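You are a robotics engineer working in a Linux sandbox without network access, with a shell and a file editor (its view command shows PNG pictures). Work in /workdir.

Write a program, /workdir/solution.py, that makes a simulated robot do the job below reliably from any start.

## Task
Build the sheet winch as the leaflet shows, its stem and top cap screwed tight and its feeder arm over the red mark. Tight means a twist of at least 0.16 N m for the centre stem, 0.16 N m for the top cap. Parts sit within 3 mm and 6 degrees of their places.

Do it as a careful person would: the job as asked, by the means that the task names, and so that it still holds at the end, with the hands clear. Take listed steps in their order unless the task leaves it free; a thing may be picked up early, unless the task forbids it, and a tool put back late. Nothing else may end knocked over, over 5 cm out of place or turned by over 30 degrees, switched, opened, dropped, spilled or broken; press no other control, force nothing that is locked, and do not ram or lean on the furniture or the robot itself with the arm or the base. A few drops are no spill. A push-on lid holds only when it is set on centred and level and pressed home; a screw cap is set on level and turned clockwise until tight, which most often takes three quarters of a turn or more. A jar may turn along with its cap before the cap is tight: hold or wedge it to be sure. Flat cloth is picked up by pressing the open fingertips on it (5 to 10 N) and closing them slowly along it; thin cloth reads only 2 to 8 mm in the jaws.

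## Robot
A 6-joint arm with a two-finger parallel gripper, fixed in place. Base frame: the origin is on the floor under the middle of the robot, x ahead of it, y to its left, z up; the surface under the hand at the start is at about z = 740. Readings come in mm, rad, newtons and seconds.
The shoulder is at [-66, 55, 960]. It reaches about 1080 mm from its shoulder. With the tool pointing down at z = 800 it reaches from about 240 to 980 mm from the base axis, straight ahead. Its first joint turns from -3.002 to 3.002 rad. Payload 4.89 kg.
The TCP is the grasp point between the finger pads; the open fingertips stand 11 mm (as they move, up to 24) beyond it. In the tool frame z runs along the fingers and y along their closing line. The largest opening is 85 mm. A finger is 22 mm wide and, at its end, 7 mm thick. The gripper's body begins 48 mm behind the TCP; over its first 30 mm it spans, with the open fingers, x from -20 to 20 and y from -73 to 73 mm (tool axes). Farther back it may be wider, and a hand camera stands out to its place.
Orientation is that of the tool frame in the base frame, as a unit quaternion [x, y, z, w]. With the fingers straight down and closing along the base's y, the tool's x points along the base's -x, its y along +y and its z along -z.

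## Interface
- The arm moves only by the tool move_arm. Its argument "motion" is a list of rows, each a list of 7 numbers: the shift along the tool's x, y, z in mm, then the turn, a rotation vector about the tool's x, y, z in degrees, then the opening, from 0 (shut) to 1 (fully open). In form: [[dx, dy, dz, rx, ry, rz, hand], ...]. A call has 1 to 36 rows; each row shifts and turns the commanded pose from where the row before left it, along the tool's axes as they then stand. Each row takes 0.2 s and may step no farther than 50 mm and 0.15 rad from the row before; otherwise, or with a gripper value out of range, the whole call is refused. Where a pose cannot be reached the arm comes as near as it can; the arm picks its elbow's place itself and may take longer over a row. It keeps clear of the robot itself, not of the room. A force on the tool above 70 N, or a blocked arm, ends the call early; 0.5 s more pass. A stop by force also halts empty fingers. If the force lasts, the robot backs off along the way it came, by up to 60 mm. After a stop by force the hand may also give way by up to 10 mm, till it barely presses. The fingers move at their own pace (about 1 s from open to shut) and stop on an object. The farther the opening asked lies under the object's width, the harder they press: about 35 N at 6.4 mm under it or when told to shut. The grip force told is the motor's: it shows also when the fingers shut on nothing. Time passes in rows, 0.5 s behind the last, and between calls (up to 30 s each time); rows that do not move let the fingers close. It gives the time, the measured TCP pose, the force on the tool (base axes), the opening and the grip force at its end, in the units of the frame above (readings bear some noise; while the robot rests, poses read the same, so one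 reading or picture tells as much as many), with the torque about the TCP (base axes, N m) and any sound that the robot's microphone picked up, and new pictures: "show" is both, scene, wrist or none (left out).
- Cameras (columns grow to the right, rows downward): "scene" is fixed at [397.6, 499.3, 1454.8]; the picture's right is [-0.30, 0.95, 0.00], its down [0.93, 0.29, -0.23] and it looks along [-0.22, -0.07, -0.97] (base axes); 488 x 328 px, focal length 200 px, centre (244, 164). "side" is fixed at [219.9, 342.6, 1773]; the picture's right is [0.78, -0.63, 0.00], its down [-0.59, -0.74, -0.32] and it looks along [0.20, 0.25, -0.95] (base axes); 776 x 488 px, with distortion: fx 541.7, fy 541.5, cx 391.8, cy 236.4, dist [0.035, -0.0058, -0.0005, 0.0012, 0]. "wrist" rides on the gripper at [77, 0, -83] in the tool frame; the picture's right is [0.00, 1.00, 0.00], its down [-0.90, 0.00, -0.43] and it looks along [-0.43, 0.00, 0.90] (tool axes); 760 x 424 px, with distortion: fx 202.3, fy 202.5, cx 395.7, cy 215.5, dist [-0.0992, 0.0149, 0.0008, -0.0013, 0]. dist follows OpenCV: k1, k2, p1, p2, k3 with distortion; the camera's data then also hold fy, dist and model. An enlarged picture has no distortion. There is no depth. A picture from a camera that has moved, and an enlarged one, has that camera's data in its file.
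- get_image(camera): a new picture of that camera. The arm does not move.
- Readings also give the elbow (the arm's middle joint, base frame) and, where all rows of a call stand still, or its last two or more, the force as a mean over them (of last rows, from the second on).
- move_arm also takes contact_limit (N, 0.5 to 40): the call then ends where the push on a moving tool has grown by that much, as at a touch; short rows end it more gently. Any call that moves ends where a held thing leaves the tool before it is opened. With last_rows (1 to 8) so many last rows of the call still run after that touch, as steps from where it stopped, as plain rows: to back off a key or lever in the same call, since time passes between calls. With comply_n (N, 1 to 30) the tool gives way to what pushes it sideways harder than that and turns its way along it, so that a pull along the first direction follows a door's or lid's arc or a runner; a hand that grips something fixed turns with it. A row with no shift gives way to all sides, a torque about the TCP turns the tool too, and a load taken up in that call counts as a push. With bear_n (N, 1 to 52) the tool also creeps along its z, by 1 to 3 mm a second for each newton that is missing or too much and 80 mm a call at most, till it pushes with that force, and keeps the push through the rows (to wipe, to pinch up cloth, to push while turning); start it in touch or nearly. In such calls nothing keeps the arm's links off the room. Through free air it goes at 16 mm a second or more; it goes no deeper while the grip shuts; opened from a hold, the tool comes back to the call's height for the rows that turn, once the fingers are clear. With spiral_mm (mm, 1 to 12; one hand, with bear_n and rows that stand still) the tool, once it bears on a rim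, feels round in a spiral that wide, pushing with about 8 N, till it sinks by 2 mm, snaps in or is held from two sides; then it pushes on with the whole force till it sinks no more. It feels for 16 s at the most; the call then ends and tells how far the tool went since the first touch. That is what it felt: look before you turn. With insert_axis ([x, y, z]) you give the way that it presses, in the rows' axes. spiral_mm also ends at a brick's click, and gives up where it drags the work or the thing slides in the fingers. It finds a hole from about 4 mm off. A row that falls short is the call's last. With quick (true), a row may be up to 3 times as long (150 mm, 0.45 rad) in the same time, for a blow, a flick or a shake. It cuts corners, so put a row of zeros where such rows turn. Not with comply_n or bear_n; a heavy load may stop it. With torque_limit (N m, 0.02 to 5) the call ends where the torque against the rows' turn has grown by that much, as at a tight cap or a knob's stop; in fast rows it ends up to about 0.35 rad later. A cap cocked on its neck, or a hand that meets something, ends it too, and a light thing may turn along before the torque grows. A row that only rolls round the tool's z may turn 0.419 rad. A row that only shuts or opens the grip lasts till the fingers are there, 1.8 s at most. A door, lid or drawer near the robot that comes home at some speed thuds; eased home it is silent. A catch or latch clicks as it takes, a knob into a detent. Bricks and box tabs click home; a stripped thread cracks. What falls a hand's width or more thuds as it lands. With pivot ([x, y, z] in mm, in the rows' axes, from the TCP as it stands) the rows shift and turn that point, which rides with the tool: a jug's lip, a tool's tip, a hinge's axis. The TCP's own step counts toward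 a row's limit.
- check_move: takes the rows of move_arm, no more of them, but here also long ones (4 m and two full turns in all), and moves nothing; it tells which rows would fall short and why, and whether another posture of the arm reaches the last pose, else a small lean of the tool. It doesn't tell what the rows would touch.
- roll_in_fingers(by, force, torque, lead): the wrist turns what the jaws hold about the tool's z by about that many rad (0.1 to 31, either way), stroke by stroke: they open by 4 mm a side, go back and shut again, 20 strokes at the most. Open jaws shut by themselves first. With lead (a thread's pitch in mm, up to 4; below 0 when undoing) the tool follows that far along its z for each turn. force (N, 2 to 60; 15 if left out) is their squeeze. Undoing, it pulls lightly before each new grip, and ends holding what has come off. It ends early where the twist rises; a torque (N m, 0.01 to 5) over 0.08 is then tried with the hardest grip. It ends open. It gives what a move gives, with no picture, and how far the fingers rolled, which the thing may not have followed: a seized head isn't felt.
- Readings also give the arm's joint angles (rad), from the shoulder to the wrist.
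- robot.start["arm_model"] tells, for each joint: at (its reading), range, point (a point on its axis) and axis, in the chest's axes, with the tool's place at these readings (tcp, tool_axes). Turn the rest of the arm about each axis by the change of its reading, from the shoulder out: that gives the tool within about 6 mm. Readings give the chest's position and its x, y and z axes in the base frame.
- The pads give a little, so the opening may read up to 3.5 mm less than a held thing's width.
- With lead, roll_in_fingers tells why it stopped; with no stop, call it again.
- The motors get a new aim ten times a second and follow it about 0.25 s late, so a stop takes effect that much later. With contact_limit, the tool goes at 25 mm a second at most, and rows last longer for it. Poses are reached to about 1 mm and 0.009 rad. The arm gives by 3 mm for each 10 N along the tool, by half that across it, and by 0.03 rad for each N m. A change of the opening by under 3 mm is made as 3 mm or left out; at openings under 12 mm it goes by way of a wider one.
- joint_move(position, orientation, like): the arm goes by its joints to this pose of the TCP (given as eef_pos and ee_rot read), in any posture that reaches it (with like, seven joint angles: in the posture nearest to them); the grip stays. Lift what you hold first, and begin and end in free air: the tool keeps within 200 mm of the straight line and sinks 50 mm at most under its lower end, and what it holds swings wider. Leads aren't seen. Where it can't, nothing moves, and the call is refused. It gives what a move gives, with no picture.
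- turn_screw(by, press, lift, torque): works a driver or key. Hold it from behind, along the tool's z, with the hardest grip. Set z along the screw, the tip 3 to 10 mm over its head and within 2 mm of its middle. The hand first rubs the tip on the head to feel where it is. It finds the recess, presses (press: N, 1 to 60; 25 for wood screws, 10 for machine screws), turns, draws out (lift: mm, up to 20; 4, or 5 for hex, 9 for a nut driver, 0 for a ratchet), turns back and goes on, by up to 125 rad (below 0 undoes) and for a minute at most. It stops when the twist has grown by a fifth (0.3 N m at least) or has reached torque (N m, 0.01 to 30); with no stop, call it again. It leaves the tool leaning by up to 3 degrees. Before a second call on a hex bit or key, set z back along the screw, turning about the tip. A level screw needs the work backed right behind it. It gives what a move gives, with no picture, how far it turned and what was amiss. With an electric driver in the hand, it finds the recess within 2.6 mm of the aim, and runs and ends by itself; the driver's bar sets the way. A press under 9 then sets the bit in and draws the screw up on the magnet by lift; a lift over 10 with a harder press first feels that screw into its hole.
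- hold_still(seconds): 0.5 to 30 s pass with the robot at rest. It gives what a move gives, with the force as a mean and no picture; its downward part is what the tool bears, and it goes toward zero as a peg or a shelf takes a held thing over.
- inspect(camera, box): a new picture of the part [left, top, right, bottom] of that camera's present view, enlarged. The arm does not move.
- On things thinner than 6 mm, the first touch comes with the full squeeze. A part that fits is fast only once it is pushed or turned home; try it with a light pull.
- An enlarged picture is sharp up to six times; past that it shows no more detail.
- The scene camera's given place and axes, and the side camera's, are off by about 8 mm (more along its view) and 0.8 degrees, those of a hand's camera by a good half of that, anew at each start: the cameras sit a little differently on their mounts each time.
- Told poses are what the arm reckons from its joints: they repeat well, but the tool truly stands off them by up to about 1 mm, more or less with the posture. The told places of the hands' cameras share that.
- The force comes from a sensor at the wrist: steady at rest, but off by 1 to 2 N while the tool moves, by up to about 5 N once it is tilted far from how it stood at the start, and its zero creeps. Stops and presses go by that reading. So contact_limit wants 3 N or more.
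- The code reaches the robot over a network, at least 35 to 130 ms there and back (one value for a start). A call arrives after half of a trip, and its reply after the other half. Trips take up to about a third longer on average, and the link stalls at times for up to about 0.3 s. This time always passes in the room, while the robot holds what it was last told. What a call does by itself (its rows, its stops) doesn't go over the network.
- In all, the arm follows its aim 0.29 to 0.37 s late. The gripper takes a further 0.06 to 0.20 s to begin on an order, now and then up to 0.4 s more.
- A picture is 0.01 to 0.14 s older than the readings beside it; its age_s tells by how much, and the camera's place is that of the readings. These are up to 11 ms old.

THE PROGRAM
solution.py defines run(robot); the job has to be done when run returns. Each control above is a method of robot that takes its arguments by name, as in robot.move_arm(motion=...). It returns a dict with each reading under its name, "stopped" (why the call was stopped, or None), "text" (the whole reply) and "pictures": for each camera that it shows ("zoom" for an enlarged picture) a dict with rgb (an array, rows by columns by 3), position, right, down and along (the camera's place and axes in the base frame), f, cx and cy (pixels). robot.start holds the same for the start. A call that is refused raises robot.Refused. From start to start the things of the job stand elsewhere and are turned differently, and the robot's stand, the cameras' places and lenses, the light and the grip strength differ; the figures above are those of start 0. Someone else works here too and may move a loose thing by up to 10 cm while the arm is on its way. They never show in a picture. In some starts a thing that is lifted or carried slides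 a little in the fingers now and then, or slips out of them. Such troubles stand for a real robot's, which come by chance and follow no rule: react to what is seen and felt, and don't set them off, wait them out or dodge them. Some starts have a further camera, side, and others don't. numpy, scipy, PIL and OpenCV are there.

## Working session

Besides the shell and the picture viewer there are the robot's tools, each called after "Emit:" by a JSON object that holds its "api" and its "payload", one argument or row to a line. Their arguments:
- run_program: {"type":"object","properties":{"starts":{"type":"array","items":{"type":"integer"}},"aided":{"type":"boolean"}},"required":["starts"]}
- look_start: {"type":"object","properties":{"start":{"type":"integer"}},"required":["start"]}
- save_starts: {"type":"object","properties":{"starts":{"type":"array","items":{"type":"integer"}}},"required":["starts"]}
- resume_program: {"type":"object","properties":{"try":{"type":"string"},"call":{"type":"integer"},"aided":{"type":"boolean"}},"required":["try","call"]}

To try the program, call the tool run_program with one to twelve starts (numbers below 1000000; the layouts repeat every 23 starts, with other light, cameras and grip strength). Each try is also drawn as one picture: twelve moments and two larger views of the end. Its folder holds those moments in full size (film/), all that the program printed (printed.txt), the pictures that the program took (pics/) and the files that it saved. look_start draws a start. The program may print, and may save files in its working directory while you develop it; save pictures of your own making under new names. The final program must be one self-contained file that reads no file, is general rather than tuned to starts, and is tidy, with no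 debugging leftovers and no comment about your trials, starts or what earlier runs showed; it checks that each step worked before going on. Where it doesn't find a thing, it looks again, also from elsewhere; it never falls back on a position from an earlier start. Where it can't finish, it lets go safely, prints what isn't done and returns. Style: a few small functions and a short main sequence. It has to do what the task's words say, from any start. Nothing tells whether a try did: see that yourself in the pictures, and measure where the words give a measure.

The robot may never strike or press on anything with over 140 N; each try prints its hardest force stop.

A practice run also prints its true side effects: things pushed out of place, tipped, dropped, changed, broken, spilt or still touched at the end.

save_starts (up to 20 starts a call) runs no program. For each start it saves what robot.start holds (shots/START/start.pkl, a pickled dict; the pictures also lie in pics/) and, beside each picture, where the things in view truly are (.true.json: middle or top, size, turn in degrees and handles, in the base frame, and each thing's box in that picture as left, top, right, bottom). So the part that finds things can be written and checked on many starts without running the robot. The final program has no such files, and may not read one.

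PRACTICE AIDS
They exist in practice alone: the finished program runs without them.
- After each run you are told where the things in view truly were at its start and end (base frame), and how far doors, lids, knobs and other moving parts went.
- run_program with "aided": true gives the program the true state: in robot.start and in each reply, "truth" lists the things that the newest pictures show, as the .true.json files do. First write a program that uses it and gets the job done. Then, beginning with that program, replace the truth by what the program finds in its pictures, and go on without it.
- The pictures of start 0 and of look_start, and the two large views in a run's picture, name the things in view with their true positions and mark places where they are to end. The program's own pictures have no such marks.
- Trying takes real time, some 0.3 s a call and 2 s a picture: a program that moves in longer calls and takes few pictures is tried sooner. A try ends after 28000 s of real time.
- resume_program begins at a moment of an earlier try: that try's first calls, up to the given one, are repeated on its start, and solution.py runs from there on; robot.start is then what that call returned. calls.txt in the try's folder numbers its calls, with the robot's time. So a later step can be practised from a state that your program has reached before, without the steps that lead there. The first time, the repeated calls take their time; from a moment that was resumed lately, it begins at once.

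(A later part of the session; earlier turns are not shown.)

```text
 cap at [360.8 671.3 749.8] tilt 0 true-est [ 0.2  0.7 -0.8] tilt 0 yaw -33.0 z [740.0, 759.0]
[  726  1161]   picked lean 0.1 open 58 w 44.1 roll -0.08 grasp [ 0.  -0.2 26.4] score 0.81 true-est [ 0.3  0.7 -1.1] tilt 0 yaw -33.0 z [740.0, 759.0]
[  729  1167]   in hand: moved [-0.4 -0.4 -0.7] lean 0.6 share 0.71/0.71 true-est [ 0.2  0.4 -1. ] tilt 0 yaw -49.0 z [920.0, 939.0]
[  733  1176]     stop: stopped in row 9: touch F [-1.4  0.8 -0.6] T [-0.12, -0.22, 0.02] z 913.7 w 44.1 
[  734  1179]   released z 913.7 F [-1.2  0.8 -0.9]
[  739  1357]     roll: fingers rolled: 18.326 | strokes: 7
[  808  1413]     roll: fingers rolled: 0.314 | strokes: 2 | stopped: the twist at the wrist rose to the torque asked for
[  832  1413]     stop: the twist at the wrist rose to the torque asked for F [-1.1  0.   0. ] T [-0.03, -0.17, 0.01] z 911.8 w 64.8 
[  836  1421]   check 0.71 [ 0.3 -0.2  1.1] [-0.4 -0.7 -0. ] true-est [-0.4  0.5  0. ] tilt 0 yaw -42.0 z [883.0, 902.0]



.........................................................................................................................................................................................................................................................................................................................................................................................................................................................................................................................................................................................................................................................................................................................................................................................................................................................................................................................................................................................................................................................................................................................................................................................................................................................................................................................................................................................................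...................................................................................................................................................
[  836  1421] end 16

start 4: the program ran to its end; ended at 922 s after 437 calls; force stops 0; side effects: none; picture: runs/014_start4/film.png
truly, at the start (base frame, mm): gear pin middle [574.0, 576.0, 754.0], turned -103.0 degrees; winch gear middle [571.0, 379.0, 747.0], turned 121.0 degrees; gear pin middle [208.0, 747.0, 754.0], turned 18.0 degrees; winch gear middle [322.0, 631.0, 747.0], turned -28.0 degrees; main shaft middle [371.0, 771.0, 807.0], turned -57.0 degrees; drum washer middle [238.0, 617.0, 756.0], turned -10.0 degrees; roller bearing middle [158.0, 478.0, 750.0], turned -115.0 degrees; roller bearing middle [511.0, 643.0, 750.0], turned -26.0 degrees; bearing spacer middle [116.0, 656.0, 746.0], turned 146.0 degrees; ribbed drum middle [723.0, 283.0, 795.0], turned 50.0 degrees; lower jaw middle [536.0, 130.0, 744.0], turned 16.0 degrees; stripper ring middle [676.0, 118.0, 743.0], turned -121.0 degrees; upper jaw middle [260.0, 407.0, 745.0], turned -45.0 degrees; feeder arm middle [481.0, 342.0, 744.0], turned -159.0 degrees; centre stem middle [123.0, 772.0, 760.0], turned -91.0 degrees; top cap middle [743.0, 412.0, 749.0], turned -171.0 degrees
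truly, at the end (base frame, mm): gear pin middle [389.0, 516.0, 766.0], turned -14.0 degrees; winch gear middle [389.0, 516.0, 769.0], turned 76.0 degrees; gear pin middle [431.0, 474.0, 766.0], turned 18.0 degrees; winch gear middle [430.0, 474.0, 769.0], turned -118.0 degrees; main shaft middle [409.0, 496.0, 837.0], turned -77.0 degrees; drum washer middle [410.0, 495.0, 790.0], turned -24.0 degrees; roller bearing middle [410.0, 495.0, 834.0], turned -130.0 degrees; roller bearing middle [410.0, 496.0, 802.0], turned -26.0 degrees; bearing spacer middle [409.0, 495.0, 818.0], turned 116.0 degrees; ribbed drum middle [410.0, 496.0, 818.0], turned 78.0 degrees; lower jaw middle [410.0, 495.0, 854.0], turned 60.0 degrees; stripper ring middle [410.0, 495.0, 861.0], turned -79.0 degrees; upper jaw middle [410.0, 495.0, 869.0], turned -46.0 degrees; feeder arm middle [403.0, 488.0, 867.0], turned -43.0 degrees; centre stem middle [410.0, 495.0, 825.0], turned -69.0 degrees; top cap middle [410.0, 495.0, 892.0], turned -148.0 degrees
 at [744.6 410.9 748.2] tilt 0 true-est [-1.6  1.1  0.8] tilt 0 yaw -171.0 z [740.0, 759.0]
[  813  1294]   picked lean -0.1 open 58 w 44.0 roll 0.02 grasp [ 0.  -0.2 25.6] score 0.77 true-est [-1.6  0.7 -0.6] tilt 0 yaw -171.0 z [740.0, 759.0]
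[  817  1301]   in hand: moved [ 0.2 -0.7 -1.6] lean 0.1 share 0.64/0.64 true-est [-0.6  0.2 -0.3] tilt 0 yaw -156.0 z [921.0, 941.0]
[  820  1309]     stop: stopped in row 9: touch F [-0.6  0.   1.1] T [-0.01, -0.09, 0.0] z 911.5 w 43.6 
[  822  1311]   released z 911.6 F [-0.5  0.   0.6]
[  827  1502]     roll: fingers rolled: 18.326 | strokes: 7
[  895  1559]     roll: fingers rolled: 0.157 | strokes: 2 | stopped: the twist at the wrist rose to the torque asked for
[  917  1559]     stop: the twist at the wrist rose to the torque asked for F [-0.8  0.1  0.6] T [-0.03, -0.07, -0.02] z 911.3 w 64.4 
[  922  1566]   check 0.59 [ 0.2 -0.1  1.1] [ 0.  -0.7 -0. ] true-est [-0.7  0.7  0. ] tilt 0 yaw -148.0 z [883.0, 902.0]



............................................................................................................................................................................................................................................................................................................................................................................................................................................................................................................................................................................................................................................................................................................................................................................................................................................................................................................................................................................................................................................................................................................................................................................................................................................................................................................................................................................................................................................................................................................................................................
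[  922  1566] end 16

start 5: the program ran to its end; ended at 305 s after 142 calls; force stops 0; side effects: none; picture: runs/014_start5/film.png
truly, at the start (base frame, mm): gear pin middle [455.0, 597.0, 754.0], turned -99.0 degrees; winch gear middle [208.0, 983.0, 747.0], turned 121.0 degrees; gear pin middle [265.0, 777.0, 754.0], turned -93.0 degrees; winch gear middle [5.0, 869.0, 747.0], turned 134.0 degrees; main shaft middle [252.0, 890.0, 807.0], turned -50.0 degrees; drum washer middle [232.0, 703.0, 756.0], turned -42.0 degrees; roller bearing middle [45.0, 790.0, 750.0], turned -41.0 degrees; roller bearing middle [81.0, 515.0, 750.0], turned -52.0 degrees; bearing spacer middle [110.0, 664.0, 746.0], turned 155.0 degrees; ribbed drum middle [629.0, 455.0, 795.0], turned 111.0 degrees; lower jaw middle [398.0, 293.0, 744.0], turned -2.0 degrees; stripper ring middle [538.0, 233.0, 743.0], turned -6.0 degrees; upper jaw middle [263.0, 419.0, 745.0], turned 28.0 degrees; feeder arm middle [518.0, 389.0, 744.0], turned -59.0 degrees; centre stem middle [13.0, 953.0, 760.0], turned -130.0 degrees; top cap middle [436.0, 689.0, 749.0], turned -66.0 degrees
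truly, at the end (base frame, mm): gear pin middle [325.0, 580.0, 766.0], turned -24.0 degrees; winch gear middle [208.0, 983.0, 747.0], turned 121.0 degrees; gear pin middle [283.0, 622.0, 766.0], turned -33.0 degrees; winch gear middle [5.0, 869.0, 747.0], turned 134.0 degrees; main shaft middle [252.0, 890.0, 807.0], turned -50.0 degrees; drum washer middle [232.0, 703.0, 756.0], turned -42.0 degrees; roller bearing middle [45.0, 790.0, 750.0], turned -41.0 degrees; roller bearing middle [81.0, 515.0, 750.0], turned -52.0 degrees; bearing spacer middle [110.0, 664.0, 746.0], turned 155.0 degrees; ribbed drum middle [629.0, 455.0, 795.0], turned 111.0 degrees; lower jaw middle [398.0, 293.0, 744.0], turned -2.0 degrees; stripper ring middle [538.0, 233.0, 743.0], turned -6.0 degrees; upper jaw middle [263.0, 419.0, 745.0], turned 28.0 degrees; feeder arm middle [518.0, 389.0, 744.0], turned -59.0 degrees; centre stem middle [13.0, 953.0, 760.0], turned -130.0 degrees; top cap middle [436.0, 689.0, 749.0], turned -66.0 degrees
0.  38.7] score 0.74 true-est [ 0.5  0.3 -1. ] tilt 0 yaw -93.0 z [740.0, 769.0]
[  135   324]   in hand: moved [-1.1  0.2 -0.6] lean -0.2 share 0.81/0.81 true-est [ 1.1 -0.9  0.3] tilt 0 yaw -26.0 z [782.0, 811.0]
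[  142   333]     stop: stopped in row 5: touch F [ 0.  -0.1 -0.5] T [0.06, 0.01, -0.02] z 799.4 w 11.5 
[  146   341]   in hand: moved [ 0.3 -0.1  0.2] lean -0.3 share 0.81/0.82 true-est [ 0.7 -0.9  0.2] tilt 0 yaw -26.0 z [780.0, 809.0]
[  148   343]     stop: stopped in row 2: the held thing left the tool; the commanded pose is now the measured one F [-0.8 -0.5  2.9] T [0.02, 0.01, 0.0] z 804.5 w 0.0 
[  148   343] !! TROUBLE the arm was stopped on its way
the arm was stopped on its way
[  149   344]   released z 804.4 F [-0.1  0.2  0.6]
[  167   414] survey missing [] leaflet True
[  222   518] survey missing [] leaflet True
[  272   606] survey missing [] leaflet True
[  305   636] !! TROUBLE the gear pin was not found
the gear pin was not found



............................................................................................................................................................................................................................................................................................................................................................................................................................................................................................................................................................................................................................................................................................................................................................................................................................................................................................................................................................................................................................................................................................................................................................................................................................................................................................................................................................................................................................................................................................................................................................
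[  305   636] end 1

start 6: the program ran to its end; ended at 1043 s after 497 calls; force stops 0; side effects: none; picture: runs/014_start6/film.png
truly, at the start (base frame, mm): gear pin middle [602.0, 446.0, 754.0], turned -10.0 degrees; winch gear middle [461.0, 490.0, 747.0], turned 132.0 degrees; gear pin middle [254.0, 675.0, 754.0], turned -38.0 degrees; winch gear middle [285.0, 543.0, 747.0], turned 25.0 degrees; main shaft middle [244.0, 841.0, 807.0], turned -51.0 degrees; drum washer middle [224.0, 581.0, 756.0], turned -70.0 degrees; roller bearing middle [119.0, 854.0, 750.0], turned -154.0 degrees; roller bearing middle [108.0, 758.0, 750.0], turned 111.0 degrees; bearing spacer middle [126.0, 565.0, 746.0], turned 108.0 degrees; ribbed drum middle [809.0, 532.0, 795.0], turned -72.0 degrees; lower jaw middle [521.0, 362.0, 744.0], turned 162.0 degrees; stripper ring middle [704.0, 356.0, 743.0], turned 99.0 degrees; upper jaw middle [543.0, 638.0, 745.0], turned -92.0 degrees; feeder arm middle [423.0, 789.0, 744.0], turned -11.0 degrees; centre stem middle [29.0, 904.0, 760.0], turned 118.0 degrees; top cap middle [345.0, 437.0, 749.0], turned 121.0 degrees
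truly, at the end (base frame, mm): gear pin middle [354.0, 622.0, 766.0], turned 80.0 degrees; winch gear middle [354.0, 622.0, 769.0], turned -153.0 degrees; gear pin middle [396.0, 580.0, 766.0], turned 22.0 degrees; winch gear middle [396.0, 581.0, 769.0], turned -27.0 degrees; main shaft middle [375.0, 601.0, 837.0], turned -67.0 degrees; drum washer middle [375.0, 601.0, 790.0], turned -82.0 degrees; roller bearing middle [375.0, 601.0, 834.0], turned 179.0 degrees; roller bearing middle [375.0, 601.0, 802.0], turned 82.0 degrees; bearing spacer middle [374.0, 601.0, 818.0], turned 93.0 degrees; ribbed drum middle [375.0, 601.0, 818.0], turned -39.0 degrees; lower jaw middle [374.0, 601.0, 854.0], turned -168.0 degrees; stripper ring middle [375.0, 601.0, 861.0], turned 126.0 degrees; upper jaw middle [374.0, 601.0, 869.0], turned -76.0 degrees; feeder arm middle [368.0, 595.0, 867.0], turned -44.0 degrees; centre stem middle [375.0, 601.0, 825.0], turned -179.0 degrees; top cap middle [375.0, 601.0, 892.0], turned 144.0 degrees
15 top cap at [345.1 438.  749.8] tilt 0 true-est [-0.1 -1.  -0.8] tilt 0 yaw 121.0 z [740.0, 759.0]
[  928  1440]   picked lean 0.0 open 58 w 43.7 roll 0.04 grasp [-0.2  0.2 26.5] score 0.78 true-est [-0.4 -1.4 -0.7] tilt 0 yaw 121.0 z [740.0, 759.0]
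[  931  1447]   in hand: moved [ 0.1  1.  -0.5] lean -0.1 share 0.40/0.40 true-est [ 0.4 -1.5 -0.7] tilt 0 yaw 137.0 z [921.0, 941.0]
[  940  1460]     stop: stopped in row 9: touch F [ 0.3 -0.8  0.3] T [0.14, 0.07, -0.02] z 913.9 w 43.7 
[  941  1462]   released z 913.7 F [ 0.4 -1.  -0.6]
[  948  1660]     roll: fingers rolled: 18.326 | strokes: 7
[ 1015  1722]     roll: fingers rolled: 0.157 | strokes: 2 | stopped: the twist at the wrist rose to the torque asked for
[ 1038  1722]     stop: the twist at the wrist rose to the torque asked for F [ 0.  -0.4 -1. ] T [0.02, 0.0, -0.04] z 912.4 w 64.7 
[ 1042  1729]   check 0.65 [0.4 0.3 1. ] [ 0.7 -1.   0. ] true-est [ 1.  -1.5  0. ] tilt 0 yaw 144.0 z [883.0, 902.0]



............................................................................................................................................................................................................................................................................................................................................................................................................................................................................................................................................................................................................................................................................................................................................................................................................................................................................................................................................................................................................................................................................................................................................................................................................................................................................................................................................................................................................................................................................................................................................................
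[ 1042  1729] end 16

start 7: the program ran to its end; ended at 925 s after 421 calls; force stops 0; side effects: none; picture: runs/014_start7/film.png
truly, at the start (base frame, mm): gear pin middle [485.0, 656.0, 754.0], turned -155.0 degrees; winch gear middle [307.0, 443.0, 747.0], turned -44.0 degrees; gear pin middle [256.0, 400.0, 754.0], turned -52.0 degrees; winch gear middle [142.0, 438.0, 747.0], turned 59.0 degrees; main shaft middle [355.0, 720.0, 807.0], turned -44.0 degrees; drum washer middle [263.0, 522.0, 756.0], turned -54.0 degrees; roller bearing middle [111.0, 740.0, 750.0], turned -55.0 degrees; roller bearing middle [358.0, 907.0, 750.0], turned -84.0 degrees; bearing spacer middle [434.0, 754.0, 746.0], turned -151.0 degrees; ribbed drum middle [836.0, 328.0, 795.0], turned -116.0 degrees; lower jaw middle [582.0, 138.0, 744.0], turned 6.0 degrees; stripper ring middle [545.0, 299.0, 743.0], turned -55.0 degrees; upper jaw middle [369.0, 340.0, 745.0], turned 6.0 degrees; feeder arm middle [473.0, 234.0, 744.0], turned 64.0 degrees; centre stem middle [312.0, 544.0, 760.0], turned 25.0 degrees; top cap middle [608.0, 474.0, 749.0], turned -88.0 degrees
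truly, at the end (base frame, mm): gear pin middle [424.0, 481.0, 766.0], turned 145.0 degrees; winch gear middle [466.0, 438.0, 769.0], turned -119.0 degrees; gear pin middle [466.0, 439.0, 766.0], turned -142.0 degrees; winch gear middle [424.0, 480.0, 769.0], turned -31.0 degrees; main shaft middle [445.0, 459.0, 837.0], turned -58.0 degrees; drum washer middle [446.0, 459.0, 790.0], turned -142.0 degrees; roller bearing middle [445.0, 460.0, 834.0], turned -100.0 degrees; roller bearing middle [446.0, 459.0, 802.0], turned -111.0 degrees; bearing spacer middle [446.0, 459.0, 818.0], turned -171.0 degrees; ribbed drum middle [445.0, 460.0, 818.0], turned -86.0 degrees; lower jaw middle [445.0, 460.0, 854.0], turned 37.0 degrees; stripper ring middle [445.0, 460.0, 861.0], turned -39.0 degrees; upper jaw middle [445.0, 460.0, 869.0], turned 6.0 degrees; feeder arm middle [438.0, 453.0, 867.0], turned -46.0 degrees; centre stem middle [445.0, 460.0, 825.0], turned 45.0 degrees; top cap middle [445.0, 460.0, 892.0], turned -80.0 degrees
 top cap at [606.2 475.  749.6] tilt 0 true-est [ 1.8 -1.  -0.6] tilt 0 yaw -88.0 z [740.0, 759.0]
[  814  1363]   picked lean 0.2 open 58 w 43.9 roll 0.01 grasp [ 0.1 -0.3 26.6] score 0.68 true-est [ 1.5 -1.3 -0.5] tilt 0 yaw -88.0 z [740.0, 759.0]
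[  817  1370]   in hand: moved [-0.1 -0.  -0.3] lean 0.5 share 0.65/0.65 true-est [ 1.4 -1.4 -0.9] tilt 0 yaw -88.0 z [921.0, 940.0]
[  821  1378]     stop: stopped in row 9: touch F [-0.2  0.  -0.3] T [0.02, -0.09, 0.0] z 914.2 w 43.9 
[  822  1380]   released z 914.2 F [-0.3  0.1 -0.2]
[  828  1571]     roll: fingers rolled: 18.326 | strokes: 7
[  898  1631]     roll: fingers rolled: 0.297 | strokes: 2 | stopped: the twist at the wrist rose to the torque asked for
[  921  1631]     stop: the twist at the wrist rose to the torque asked for F [-0.3  0.3  0. ] T [-0.05, -0.02, 0.0] z 912.6 w 64.9 
[  925  1638]   check 0.51 [-0.1  0.4  0.8] [ 0.1 -0.5  0. ] true-est [ 1.2 -0.3  0. ] tilt 0 yaw -80.0 z [883.0, 902.0]



............................................................................................................................................................................................................................................................................................................................................................................................................................................................................................................................................................................................................................................................................................................................................................................................................................................................................................................................................................................................................................................................................................................................................................................................................................................................................................................................................................................................................................................................................................................................................................
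[  925  1638] end 16

start 8: the program ran to its end; ended at 848 s after 435 calls; force stops 0; side effects: none; picture: runs/014_start8/film.png
truly, at the start (base frame, mm): gear pin middle [268.0, 606.0, 754.0], turned 60.0 degrees; winch gear middle [319.0, 582.0, 747.0], turned -9.0 degrees; gear pin middle [522.0, 604.0, 754.0], turned -167.0 degrees; winch gear middle [210.0, 616.0, 747.0], turned -126.0 degrees; main shaft middle [405.0, 666.0, 807.0], turned -51.0 degrees; drum washer middle [332.0, 506.0, 756.0], turned -49.0 degrees; roller bearing middle [443.0, 795.0, 750.0], turned -74.0 degrees; roller bearing middle [192.0, 799.0, 750.0], turned 86.0 degrees; bearing spacer middle [208.0, 423.0, 746.0], turned 128.0 degrees; ribbed drum middle [859.0, 264.0, 795.0], turned 8.0 degrees; lower jaw middle [346.0, 355.0, 744.0], turned 26.0 degrees; stripper ring middle [668.0, 243.0, 743.0], turned 65.0 degrees; upper jaw middle [686.0, 434.0, 745.0], turned 136.0 degrees; feeder arm middle [606.0, 57.0, 744.0], turned -178.0 degrees; centre stem middle [499.0, 532.0, 762.0], turned 77.0 degrees; top cap middle [575.0, 550.0, 749.0], turned -158.0 degrees
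truly, at the end (base frame, mm): gear pin middle [501.0, 403.0, 766.0], turned -45.0 degrees; winch gear middle [502.0, 404.0, 769.0], turned -84.0 degrees; gear pin middle [459.0, 445.0, 766.0], turned 118.0 degrees; winch gear middle [460.0, 445.0, 769.0], turned 130.0 degrees; main shaft middle [480.0, 424.0, 837.0], turned -66.0 degrees; drum washer middle [481.0, 424.0, 790.0], turned -63.0 degrees; roller bearing middle [481.0, 424.0, 802.0], turned -103.0 degrees; roller bearing middle [481.0, 425.0, 834.0], turned 46.0 degrees; bearing spacer middle [481.0, 425.0, 818.0], turned 116.0 degrees; ribbed drum middle [481.0, 425.0, 818.0], turned 38.0 degrees; lower jaw middle [481.0, 424.0, 854.0], turned 26.0 degrees; stripper ring middle [660.0, 295.0, 743.0], turned -58.0 degrees; upper jaw middle [686.0, 434.0, 745.0], turned 136.0 degrees; feeder arm middle [606.0, 57.0, 744.0], turned -178.0 degrees; centre stem middle [481.0, 424.0, 825.0], turned 34.0 degrees; top cap middle [575.0, 550.0, 749.0], turned -158.0 degrees
2.5] tilt 0 yaw 68.0 z [740.0, 746.0]
[  796  1315]   picked lean 0.0 open 65.6 w 51.9 roll 0.02 grasp [ 0.2  0.2 21.8] score 0.71 true-est [ 1.4 -0.8 -1.9] tilt 0 yaw 68.0 z [740.0, 746.0]
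[  798  1318]     stop: stopped in row 7: the held thing left the tool; the commanded pose is now the measured one F [ 0.4 -1.1  0. ] T [0.14, 0.03, 0.0] z 942.0 w 39.6 ['heard: thud']
[  798  1318] !! TROUBLE the arm was stopped on its way
the arm was stopped on its way
[  800  1319]   released z 942.1 F [ 0.6 -0.4  0.2]
[  820  1361] survey missing [] leaflet True
[  838  1375] == 12 stripper ring at [653.9 311.8 744.8] tilt 0 true-est [ 1.1  0.2 -1.8] tilt 180 yaw -59.0 z [740.0, 746.0]
[  847  1385]     stop: stopped in row 1: the held thing left the tool; the commanded pose is now the measured one F [ 0.4 -0.7  0.5] T [0.08, 0.04, 0.02] z 763.5 w 39.6 
[  848  1386] !! TROUBLE the fingers did not close on the stripper ring
the fingers did not close on the stripper ring



............................................................................................................................................................................................................................................................................................................................................................................................................................................................................................................................................................................................................................................................................................................................................................................................................................................................................................................................................................................................................................................................................................................................................................................................................................................................................................................................................................................................................................................................................................................................................................
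[  848  1386] end 12

start 9: the program ran to its end; ended at 324 s after 170 calls; force stops 0; side effects: none; picture: runs/014_start9/film.png
truly, at the start (base frame, mm): gear pin middle [672.0, 548.0, 754.0], turned 113.0 degrees; winch gear middle [634.0, 401.0, 747.0], turned -109.0 degrees; gear pin middle [741.0, 206.0, 754.0], turned 7.0 degrees; winch gear middle [582.0, 496.0, 747.0], turned -170.0 degrees; main shaft middle [715.0, 367.0, 807.0], turned -82.0 degrees; drum washer middle [535.0, 262.0, 756.0], turned -71.0 degrees; roller bearing middle [750.0, 574.0, 750.0], turned 54.0 degrees; roller bearing middle [616.0, 330.0, 750.0], turned -165.0 degrees; bearing spacer middle [433.0, 59.0, 746.0], turned 118.0 degrees; ribbed drum middle [818.0, -253.0, 795.0], turned 115.0 degrees; lower jaw middle [556.0, -87.0, 744.0], turned 50.0 degrees; stripper ring middle [574.0, -233.0, 743.0], turned -99.0 degrees; upper jaw middle [399.0, -283.0, 745.0], turned -17.0 degrees; feeder arm middle [649.0, 47.0, 748.0], turned 97.0 degrees; centre stem middle [580.0, 421.0, 760.0], turned -69.0 degrees; top cap middle [459.0, -20.0, 749.0], turned 52.0 degrees
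truly, at the end (base frame, mm): gear pin middle [590.0, 80.0, 766.0], turned -10.0 degrees; winch gear middle [591.0, 80.0, 769.0], turned -139.0 degrees; gear pin middle [590.0, 139.0, 766.0], turned 83.0 degrees; winch gear middle [560.0, 526.0, 754.0], turned -143.0 degrees; main shaft middle [715.0, 367.0, 807.0], turned -82.0 degrees; drum washer middle [535.0, 262.0, 756.0], turned -71.0 degrees; roller bearing middle [750.0, 574.0, 750.0], turned 54.0 degrees; roller bearing middle [616.0, 330.0, 750.0], turned -165.0 degrees; bearing spacer middle [433.0, 59.0, 746.0], turned 118.0 degrees; ribbed drum middle [818.0, -253.0, 795.0], turned 115.0 degrees; lower jaw middle [556.0, -87.0, 744.0], turned 50.0 degrees; stripper ring middle [574.0, -233.0, 743.0], turned -99.0 degrees; upper jaw middle [399.0, -283.0, 745.0], turned -17.0 degrees; feeder arm middle [649.0, 47.0, 748.0], turned 97.0 degrees; centre stem middle [580.0, 416.0, 760.0], turned -73.0 degrees; top cap middle [459.0, -20.0, 749.0], turned 52.0 degrees
e arm was stopped on its way
[  206   384]   released z 924.2 F [0.3 0.1 0.6]
[  226   447] survey missing [] leaflet True
[  272   535] survey missing [] leaflet True
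[  298   559] == 3 gear at [634.1 424.7 747.9] tilt 0 true-est [-74.1 101.3   6.1] tilt 90 yaw -143.0 z [736.0, 773.0]
[  303   566] !! TROUBLE the gear is not where it was
the gear is not where it was
[  306   571] == 3 gear at [634.  424.5 748.6] tilt 0 true-est [-74.  101.5   5.4] tilt 90 yaw -143.0 z [736.0, 773.0]
[  310   579] !! TROUBLE the gear is not where it was
the gear is not where it was
[  313   583] == 3 gear at [633.6 424.6 749.3] tilt 0 true-est [-73.6 101.4   4.7] tilt 90 yaw -143.0 z [736.0, 773.0]
[  317   591] !! TROUBLE the gear is not where it was
the gear is not where it was
[  320   594] == 3 gear at [633.7 424.5 749.7] tilt 0 true-est [-73.7 101.5   4.3] tilt 90 yaw -143.0 z [736.0, 773.0]
[  324   601] !! TROUBLE the gear is not where it was
the gear is not where it was



............................................................................................................................................................................................................................................................................................................................................................................................................................................................................................................................................................................................................................................................................................................................................................................................................................................................................................................................................................................................................................................................................................................................................................................................................................................................................................................................................................................................................................................................................................................................................................
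[  324   601] end 3

start 10: the program ran to its end; ended at 989 s after 435 calls; force stops 0; side effects: none; picture: runs/014_start10/film.png
truly, at the start (base frame, mm): gear pin middle [474.0, 782.0, 754.0], turned -58.0 degrees; winch gear middle [396.0, 831.0, 747.0], turned -63.0 degrees; gear pin middle [515.0, 773.0, 754.0], turned 33.0 degrees; winch gear middle [550.0, 707.0, 747.0], turned 31.0 degrees; main shaft middle [330.0, 802.0, 807.0], turned -49.0 degrees; drum washer middle [295.0, 708.0, 756.0], turned -39.0 degrees; roller bearing middle [94.0, 731.0, 750.0], turned 31.0 degrees; roller bearing middle [143.0, 856.0, 750.0], turned 80.0 degrees; bearing spacer middle [309.0, 580.0, 746.0], turned -8.0 degrees; ribbed drum middle [884.0, 475.0, 795.0], turned 92.0 degrees; lower jaw middle [750.0, 340.0, 744.0], turned -132.0 degrees; stripper ring middle [607.0, 540.0, 743.0], turned 39.0 degrees; upper jaw middle [340.0, 411.0, 745.0], turned -17.0 degrees; feeder arm middle [622.0, 630.0, 744.0], turned -142.0 degrees; centre stem middle [230.0, 634.0, 760.0], turned -96.0 degrees; top cap middle [550.0, 376.0, 749.0], turned -151.0 degrees
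truly, at the end (base frame, mm): gear pin middle [466.0, 580.0, 766.0], turned -118.0 degrees; winch gear middle [467.0, 580.0, 769.0], turned -11.0 degrees; gear pin middle [425.0, 622.0, 766.0], turned 107.0 degrees; winch gear middle [424.0, 622.0, 769.0], turned 91.0 degrees; main shaft middle [446.0, 602.0, 837.0], turned -60.0 degrees; drum washer middle [445.0, 600.0, 790.0], turned -53.0 degrees; roller bearing middle [446.0, 602.0, 834.0], turned -2.0 degrees; roller bearing middle [446.0, 602.0, 802.0], turned 50.0 degrees; bearing spacer middle [445.0, 601.0, 818.0], turned -22.0 degrees; ribbed drum middle [445.0, 602.0, 818.0], turned 122.0 degrees; lower jaw middle [445.0, 601.0, 854.0], turned -107.0 degrees; stripper ring middle [445.0, 601.0, 861.0], turned 54.0 degrees; upper jaw middle [445.0, 601.0, 869.0], turned -17.0 degrees; feeder arm middle [438.0, 594.0, 867.0], turned -44.0 degrees; centre stem middle [445.0, 601.0, 825.0], turned 158.0 degrees; top cap middle [445.0, 601.0, 892.0], turned -131.0 degrees
 cap at [550.4 375.7 750. ] tilt 0 true-est [-0.4  0.3 -1. ] tilt 0 yaw -151.0 z [740.0, 759.0]
[  870  1373]   picked lean -0.2 open 58 w 43.5 roll 0.09 grasp [ 0.2  0.2 26.8] score 0.85 true-est [-0.7 -0.  -1. ] tilt 0 yaw -151.0 z [740.0, 759.0]
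[  874  1381]   in hand: moved [-0.1 -0.6 -0.2] lean -0.0 share 0.71/0.72 true-est [-0.8 -0.2 -0.1] tilt 0 yaw -136.0 z [921.0, 940.0]
[  883  1394]     stop: stopped in row 9: touch F [-0.6 -0.4  0.8] T [0.13, -0.22, 0.0] z 914.3 w 43.5 
[  884  1397]   released z 914.3 F [-0.8 -0.9  0.3]
[  890  1604]     roll: fingers rolled: 18.326 | strokes: 7
[  961  1669]     roll: fingers rolled: 0.297 | strokes: 2 | stopped: the twist at the wrist rose to the torque asked for
[  984  1669]     stop: the twist at the wrist rose to the torque asked for F [-1.2 -0.6  0.7] T [0.06, -0.21, -0.01] z 911.0 w 64.8 
[  989  1677]   check 0.57 [0.1 0.1 1. ] [ 0.4 -0.5  0. ] true-est [-0.8  0.4  0. ] tilt 0 yaw -131.0 z [883.0, 902.0]



............................................................................................................................................................................................................................................................................................................................................................................................................................................................................................................................................................................................................................................................................................................................................................................................................................................................................................................................................................................................................................................................................................................................................................................................................................................................................................................................................................................................................................................................................................................................................................
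[  989  1677] end 16

start 11: the program ran to its end; ended at 292 s after 136 calls; force stops 0; side effects: none; picture: runs/014_start11/film.png
truly, at the start (base frame, mm): gear pin middle [666.0, 518.0, 754.0], turned 114.0 degrees; winch gear middle [748.0, 485.0, 747.0], turned 146.0 degrees; gear pin middle [454.0, 942.0, 754.0], turned 82.0 degrees; winch gear middle [551.0, 586.0, 747.0], turned 35.0 degrees; main shaft middle [398.0, 773.0, 807.0], turned -46.0 degrees; drum washer middle [334.0, 541.0, 756.0], turned -56.0 degrees; roller bearing middle [182.0, 802.0, 750.0], turned 38.0 degrees; roller bearing middle [227.0, 575.0, 750.0], turned 62.0 degrees; bearing spacer middle [292.0, 650.0, 746.0], turned 80.0 degrees; ribbed drum middle [793.0, 358.0, 795.0], turned 134.0 degrees; lower jaw middle [637.0, 458.0, 744.0], turned 134.0 degrees; stripper ring middle [894.0, 424.0, 743.0], turned 171.0 degrees; upper jaw middle [627.0, 303.0, 745.0], turned -132.0 degrees; feeder arm middle [632.0, 147.0, 744.0], turned -179.0 degrees; centre stem middle [574.0, 636.0, 760.0], turned -133.0 degrees; top cap middle [502.0, 277.0, 749.0], turned -137.0 degrees
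truly, at the end (base frame, mm): gear pin middle [501.0, 474.0, 766.0], turned 38.0 degrees; winch gear middle [627.0, 575.0, 754.0], turned 104.0 degrees; gear pin middle [460.0, 516.0, 766.0], turned 8.0 degrees; winch gear middle [501.0, 475.0, 769.0], turned -25.0 degrees; main shaft middle [398.0, 773.0, 807.0], turned -46.0 degrees; drum washer middle [334.0, 541.0, 756.0], turned -56.0 degrees; roller bearing middle [182.0, 802.0, 750.0], turned 38.0 degrees; roller bearing middle [227.0, 575.0, 750.0], turned 62.0 degrees; bearing spacer middle [292.0, 650.0, 746.0], turned 80.0 degrees; ribbed drum middle [793.0, 358.0, 795.0], turned 134.0 degrees; lower jaw middle [632.0, 453.0, 744.0], turned 138.0 degrees; stripper ring middle [894.0, 424.0, 743.0], turned 171.0 degrees; upper jaw middle [627.0, 303.0, 745.0], turned -132.0 degrees; feeder arm middle [632.0, 147.0, 744.0], turned -179.0 degrees; centre stem middle [574.0, 636.0, 759.0], turned -133.0 degrees; top cap middle [502.0, 277.0, 749.0], turned -137.0 degrees
 the arm was stopped on its way
the arm was stopped on its way
[  220   412]   released z 945.0 F [ 0.  -0.3  0.1]
[  241   484] survey missing [] leaflet True
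[  273   514] == 3 gear at [483.6 499.5 746.9] tilt 0 true-est [ 17.4 -24.5  22.1] tilt 0 yaw -25.0 z [762.0, 776.0]
[  273   517] !! TROUBLE the hand can't get at the gear
the hand can't get at the gear
[  279   524] == 3 gear at [483.1 499.6 747.1] tilt 0 true-est [ 17.9 -24.6  21.9] tilt 0 yaw -25.0 z [762.0, 776.0]
[  279   529] !! TROUBLE the hand can't get at the gear
the hand can't get at the gear
[  285   535] == 3 gear at [482.9 499.8 746.9] tilt 0 true-est [ 18.1 -24.8  22.1] tilt 0 yaw -25.0 z [762.0, 776.0]
[  285   538] !! TROUBLE the hand can't get at the gear
the hand can't get at the gear
[  291   544] == 3 gear at [483.1 499.7 746.8] tilt 0 true-est [ 17.9 -24.7  22.2] tilt 0 yaw -25.0 z [762.0, 776.0]
[  291   548] !! TROUBLE the hand can't get at the gear
the hand can't get at the gear



............................................................................................................................................................................................................................................................................................................................................................................................................................................................................................................................................................................................................................................................................................................................................................................................................................................................................................................................................................................................................................................................................................................................................................................................................................................................................................................................................................................................................................................................................................................................................................
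[  291   548] end 3
```

```bash
cd /workdir; ls; ls src dev runs; wc -l src/*.py; cat src/a_geom.py src/b_arm.py
```

```text
__pycache__
data
dev
pics
runs
shots
solution.py
src
start0
dev:
cal0.npy
dbg.py
e1.py
e2.py
e3.py
e4.py
e5.py
e6.py
e7.py
e8.py
last.sh
lib0.py
lib1.py
mk.sh
mont.py
off.py
show.py
t1.py
t10.py
t11.py
t12.py
t13.py
t14.py
t15.py
t16.py
t17.py
t2.py
t3.py
t4.py
t5.py
t6.py
t7.py
t8.py
t9.py
tune.py
tune2.py
vis0.py

runs:
002_start0
003_start0
004_start0
005_start0
006_start0
007_start0
008_start0
009_start0
010_start0
011_start0
011_start1
011_start3
012_start10
012_start11
012_start2
012_start4
012_start5
012_start6
012_start7
012_start8
012_start9
013_start0
014_start1
014_start10
014_start11
014_start2
014_start3
014_start4
014_start5
014_start6
014_start7
014_start8
014_start9

src:
a_geom.py
b_arm.py
c_view.py
d_parts.py
e_bench.py
f_plan.py
g_look.py
h_work.py
   61 src/a_geom.py
  143 src/b_arm.py
  162 src/c_view.py
   87 src/d_parts.py
  143 src/e_bench.py
  112 src/f_plan.py
  118 src/g_look.py
  163 src/h_work.py
  989 total
"""Builds the sheet winch with the wrist camera and the force sensor.

Lengths are in mm, angles in rad. A pose is a 4 x 4 matrix in the base frame.
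A part's frame has its origin in the middle of its underside and z along its axis.
"""
import cv2
import numpy as np
from scipy.optimize import least_squares, linear_sum_assignment
from scipy.spatial import cKDTree
from scipy.spatial.transform import Rotation

TABLE = 740.0
UP = np.array([0.0, 0.0, 1.0])


class Trouble(Exception):
    """A step did not work."""


# ---------------------------------------------------------------- geometry

def unit(v):
    return v / np.maximum(np.linalg.norm(v, axis=-1, keepdims=True), 1e-9)


def heading(angle):
    return np.stack([np.cos(angle), np.sin(angle), np.zeros_like(angle)], -1)


def pose(shift=(0, 0, 0), turn=(0, 0, 0)):
    matrix = np.eye(4)
    matrix[:3, :3] = Rotation.from_rotvec(turn).as_matrix()
    matrix[:3, 3] = shift
    return matrix


def raised(frame, height):
    return pose(height * UP) @ frame


def carry(frame, points):
    """Points given in a frame, or in a stack of frames, in the frame's parent."""
    return points @ np.swapaxes(frame[..., :3, :3], -1, -2) + frame[..., None, :3, 3]


def step_between(first, second):
    """Shift and rotation vector that lead from one pose to the next, in the first one's axes."""
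    step = np.linalg.inv(first) @ second
    return step[:3, 3], Rotation.from_matrix(step[:3, :3]).as_rotvec()


def circle(radius, height, centre=(0, 0)):
    count = int(np.clip(4 * radius, 32, 72))
    return radius * heading(np.linspace(0, 2 * np.pi, count + 1)) + [*centre, height]


def line(first, last, spacing=2.5):
    count = int(np.linalg.norm(np.subtract(last, first)) / spacing) + 2
    return np.linspace(first, last, count)


# ---------------------------------------------------------------- the arm

FULL_STRETCH = 808.0
ROLL_LIMIT = 2.95


def linkage(tool):
    """For tool poses: the wrist's place, the last link's direction and the arm plane's normal."""
    wrist = tool[..., :3, 3] - 242 * tool[..., :3, 2]
    x, y = wrist[..., 0] - 60, wrist[..., 1]
    side = heading(np.arctan2(y, x) + np.arccos(np.minimum(134 / np.hypot(x, y), 1)))
    return wrist, unit(np.cross(tool[..., :3, 2], side)), side


def stretch(tool):
    wrist, link, side = linkage(tool)
    return np.linalg.norm(wrist - 100 * link - 134 * side - [60, 0, 960], axis=-1)


def roll(tool):
    """The last joint's angle: zero with the camera toward the robot."""
    link = linkage(tool)[1]
    return np.arctan2((link * tool[..., :3, 1]).sum(-1), -(link * tool[..., :3, 0]).sum(-1))


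def reachable(tool):
    return (260 < stretch(tool)) & (stretch(tool) < FULL_STRETCH) & (abs(roll(tool)) < ROLL_LIMIT)


def tool_pose(point, along, angle):
    """The tool pose with this direction and roll, drawn in toward the robot if out of reach."""
    tool = pose(point)
    tool[:3, 2] = unit(along)
    for _ in range(4):
        _, link, side = linkage(tool)
        tool[:3, 0], tool[:3, 1] = -link, np.cross(link, tool[:3, 2])
        tool[:3, 3] -= max(stretch(tool) - FULL_STRETCH, 0) * np.cross(side, UP)
    return tool @ pose(turn=angle * UP)


def facing(point, direction):
    """The tool pointing down, with the camera as nearly in this direction from it as the wrist allows."""
    tool = pose(point)
    tool[:3, :3] = np.column_stack([direction, np.cross(-UP, direction), -UP])
    return tool_pose(point, -UP, np.clip(roll(tool), -ROLL_LIMIT, ROLL_LIMIT))


def at_height(tool, height):
    return tool_pose([*tool[:2, 3], height], tool[:3, 2], roll(tool))


def path(first, last, step=45.0):
    """Poses along a straight line, close enough together to be rows of a move."""
    ends = [np.r_[tool[:3, 3], tool[:3, 2], roll(tool)] for tool in (first, last)]
    count = 1
    while True:
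        tools = [tool_pose(v[:3], v[3:6], v[6]) for v in np.linspace(*ends, count + 1)[1:-1]] + [last]
        steps = np.linalg.norm([step_between(a, b) for a, b in zip([first] + tools, tools)], axis=2)
        excess = (steps / [step, 0.14]).max()
        if excess <= 1:
            return tools
        if count > 300:
            raise Trouble("the arm has no way to its next pose")
        count = int(np.ceil(count * excess))


def tip_depth(opening):
    """How far the fingertips stand beyond the TCP."""
    return np.interp(opening, [25, 35, 45, 55, 65, 75, 85], [24.4, 23.4, 22, 20.3, 17.8, 14.9, 11.2])


class Arm:
    """The robot, with its commanded pose (aim) and its measured pose (tool)."""

    def __init__(self, robot):
        self.robot = robot
        self.read(robot.start)
        self.aim, self.opening = self.tool, min(self.width, 85.0)
        self.mount, self.load = np.zeros(6), None
        self.lens = View(robot.start["pictures"]["wrist"], self.mount, self.tool)

    def read(self, reply):
        self.tool = pose(reply["eef_pos"], Rotation.from_quat(reply["ee_rot"]).as_rotvec())
        self.width, self.force = reply["gripper_width"], np.array(reply["ft_force"])
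        return reply["stopped"]

    def follow(self, tools, **options):
        """Runs through the poses and comes to rest. Tells whether something stopped the arm."""
        tools = list(tools) + [tools[-1]] * (not options)
        steps = [step_between(a, b) for a, b in zip([self.aim] + tools, tools)]
        rows = [[*shift.tolist(), *np.degrees(turn).tolist(), self.opening / 85] for shift, turn in steps]
        for first in range(0, len(rows), 36):
            stopped = self.read(self.robot.move_arm(motion=rows[first:first + 36], **options))
            self.aim = tools[:first + 36][-1]
            if stopped or np.linalg.norm((self.aim - self.tool)[:3, 3]) > 15:
                self.aim = self.tool
                return True
        return False

    def go(self, *goals, step=45.0):
        tools = [tool for a, b in zip((self.aim,) + goals, goals) for tool in path(a, b, step)]
        if self.follow(tools):
            raise Trouble("the arm was stopped on its way")

    def feel(self, shift, force=5.0, step=4.0):
        """Moves gently by the shift. Tells whether it touched something."""
        start = self.aim
        touched = self.follow(path(start, pose(shift) @ start, step), contact_limit=force)
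        if touched:
            self.aim = pose(unit(shift) * (unit(shift) @ (self.tool - start)[:3, 3])) @ start
        return touched

    def settle(self, goal, point):
        """Goes to the goal and takes out the error that the readings show at a point of the tool frame."""
        self.go(goal)
        for _ in range(4):
            shift, turn = carry(goal - self.tool, point[None])[0], step_between(self.tool, goal)[1]
            if np.hypot(*shift[:2]) < 0.45 and abs(shift[2]) < 1 and np.linalg.norm(turn) < 0.012:
                break
            if np.linalg.norm(turn) >= 0.012:
                self.go(self.aim @ pose(step_between(self.tool, goal)[0], turn))
            else:
                self.go(pose(0.7 * shift) @ self.aim)
            self.aim = goal

    def holds(self):
        return self.width > self.opening + 4

    def grip(self, opening):
        self.opening = float(np.clip(opening, 0, 85))
        self.read(self.robot.move_arm(motion=[[0, 0, 0, 0, 0, 0, self.opening / 85]]))

    def look(self, point, span):
        """An enlarged wrist picture that shows about span mm all round the point."""
        local = carry(self.lens.tool @ np.linalg.inv(self.tool), np.array([point]))
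        size = np.array(self.lens.rgb.shape[1::-1])
        zoom = np.clip(size[1] * np.linalg.norm(local - self.lens.eye) / (2 * span * self.lens.focal), 1, 6)
        half = size / zoom / 2
        middle = np.clip(self.lens.project(local)[0], half, size - half)
        box = [int(v) for v in (*(middle - half), *(middle + half))]
        return View(self.robot.inspect(camera="wrist", box=box)["pictures"]["zoom"], self.mount, self.tool, point)
```

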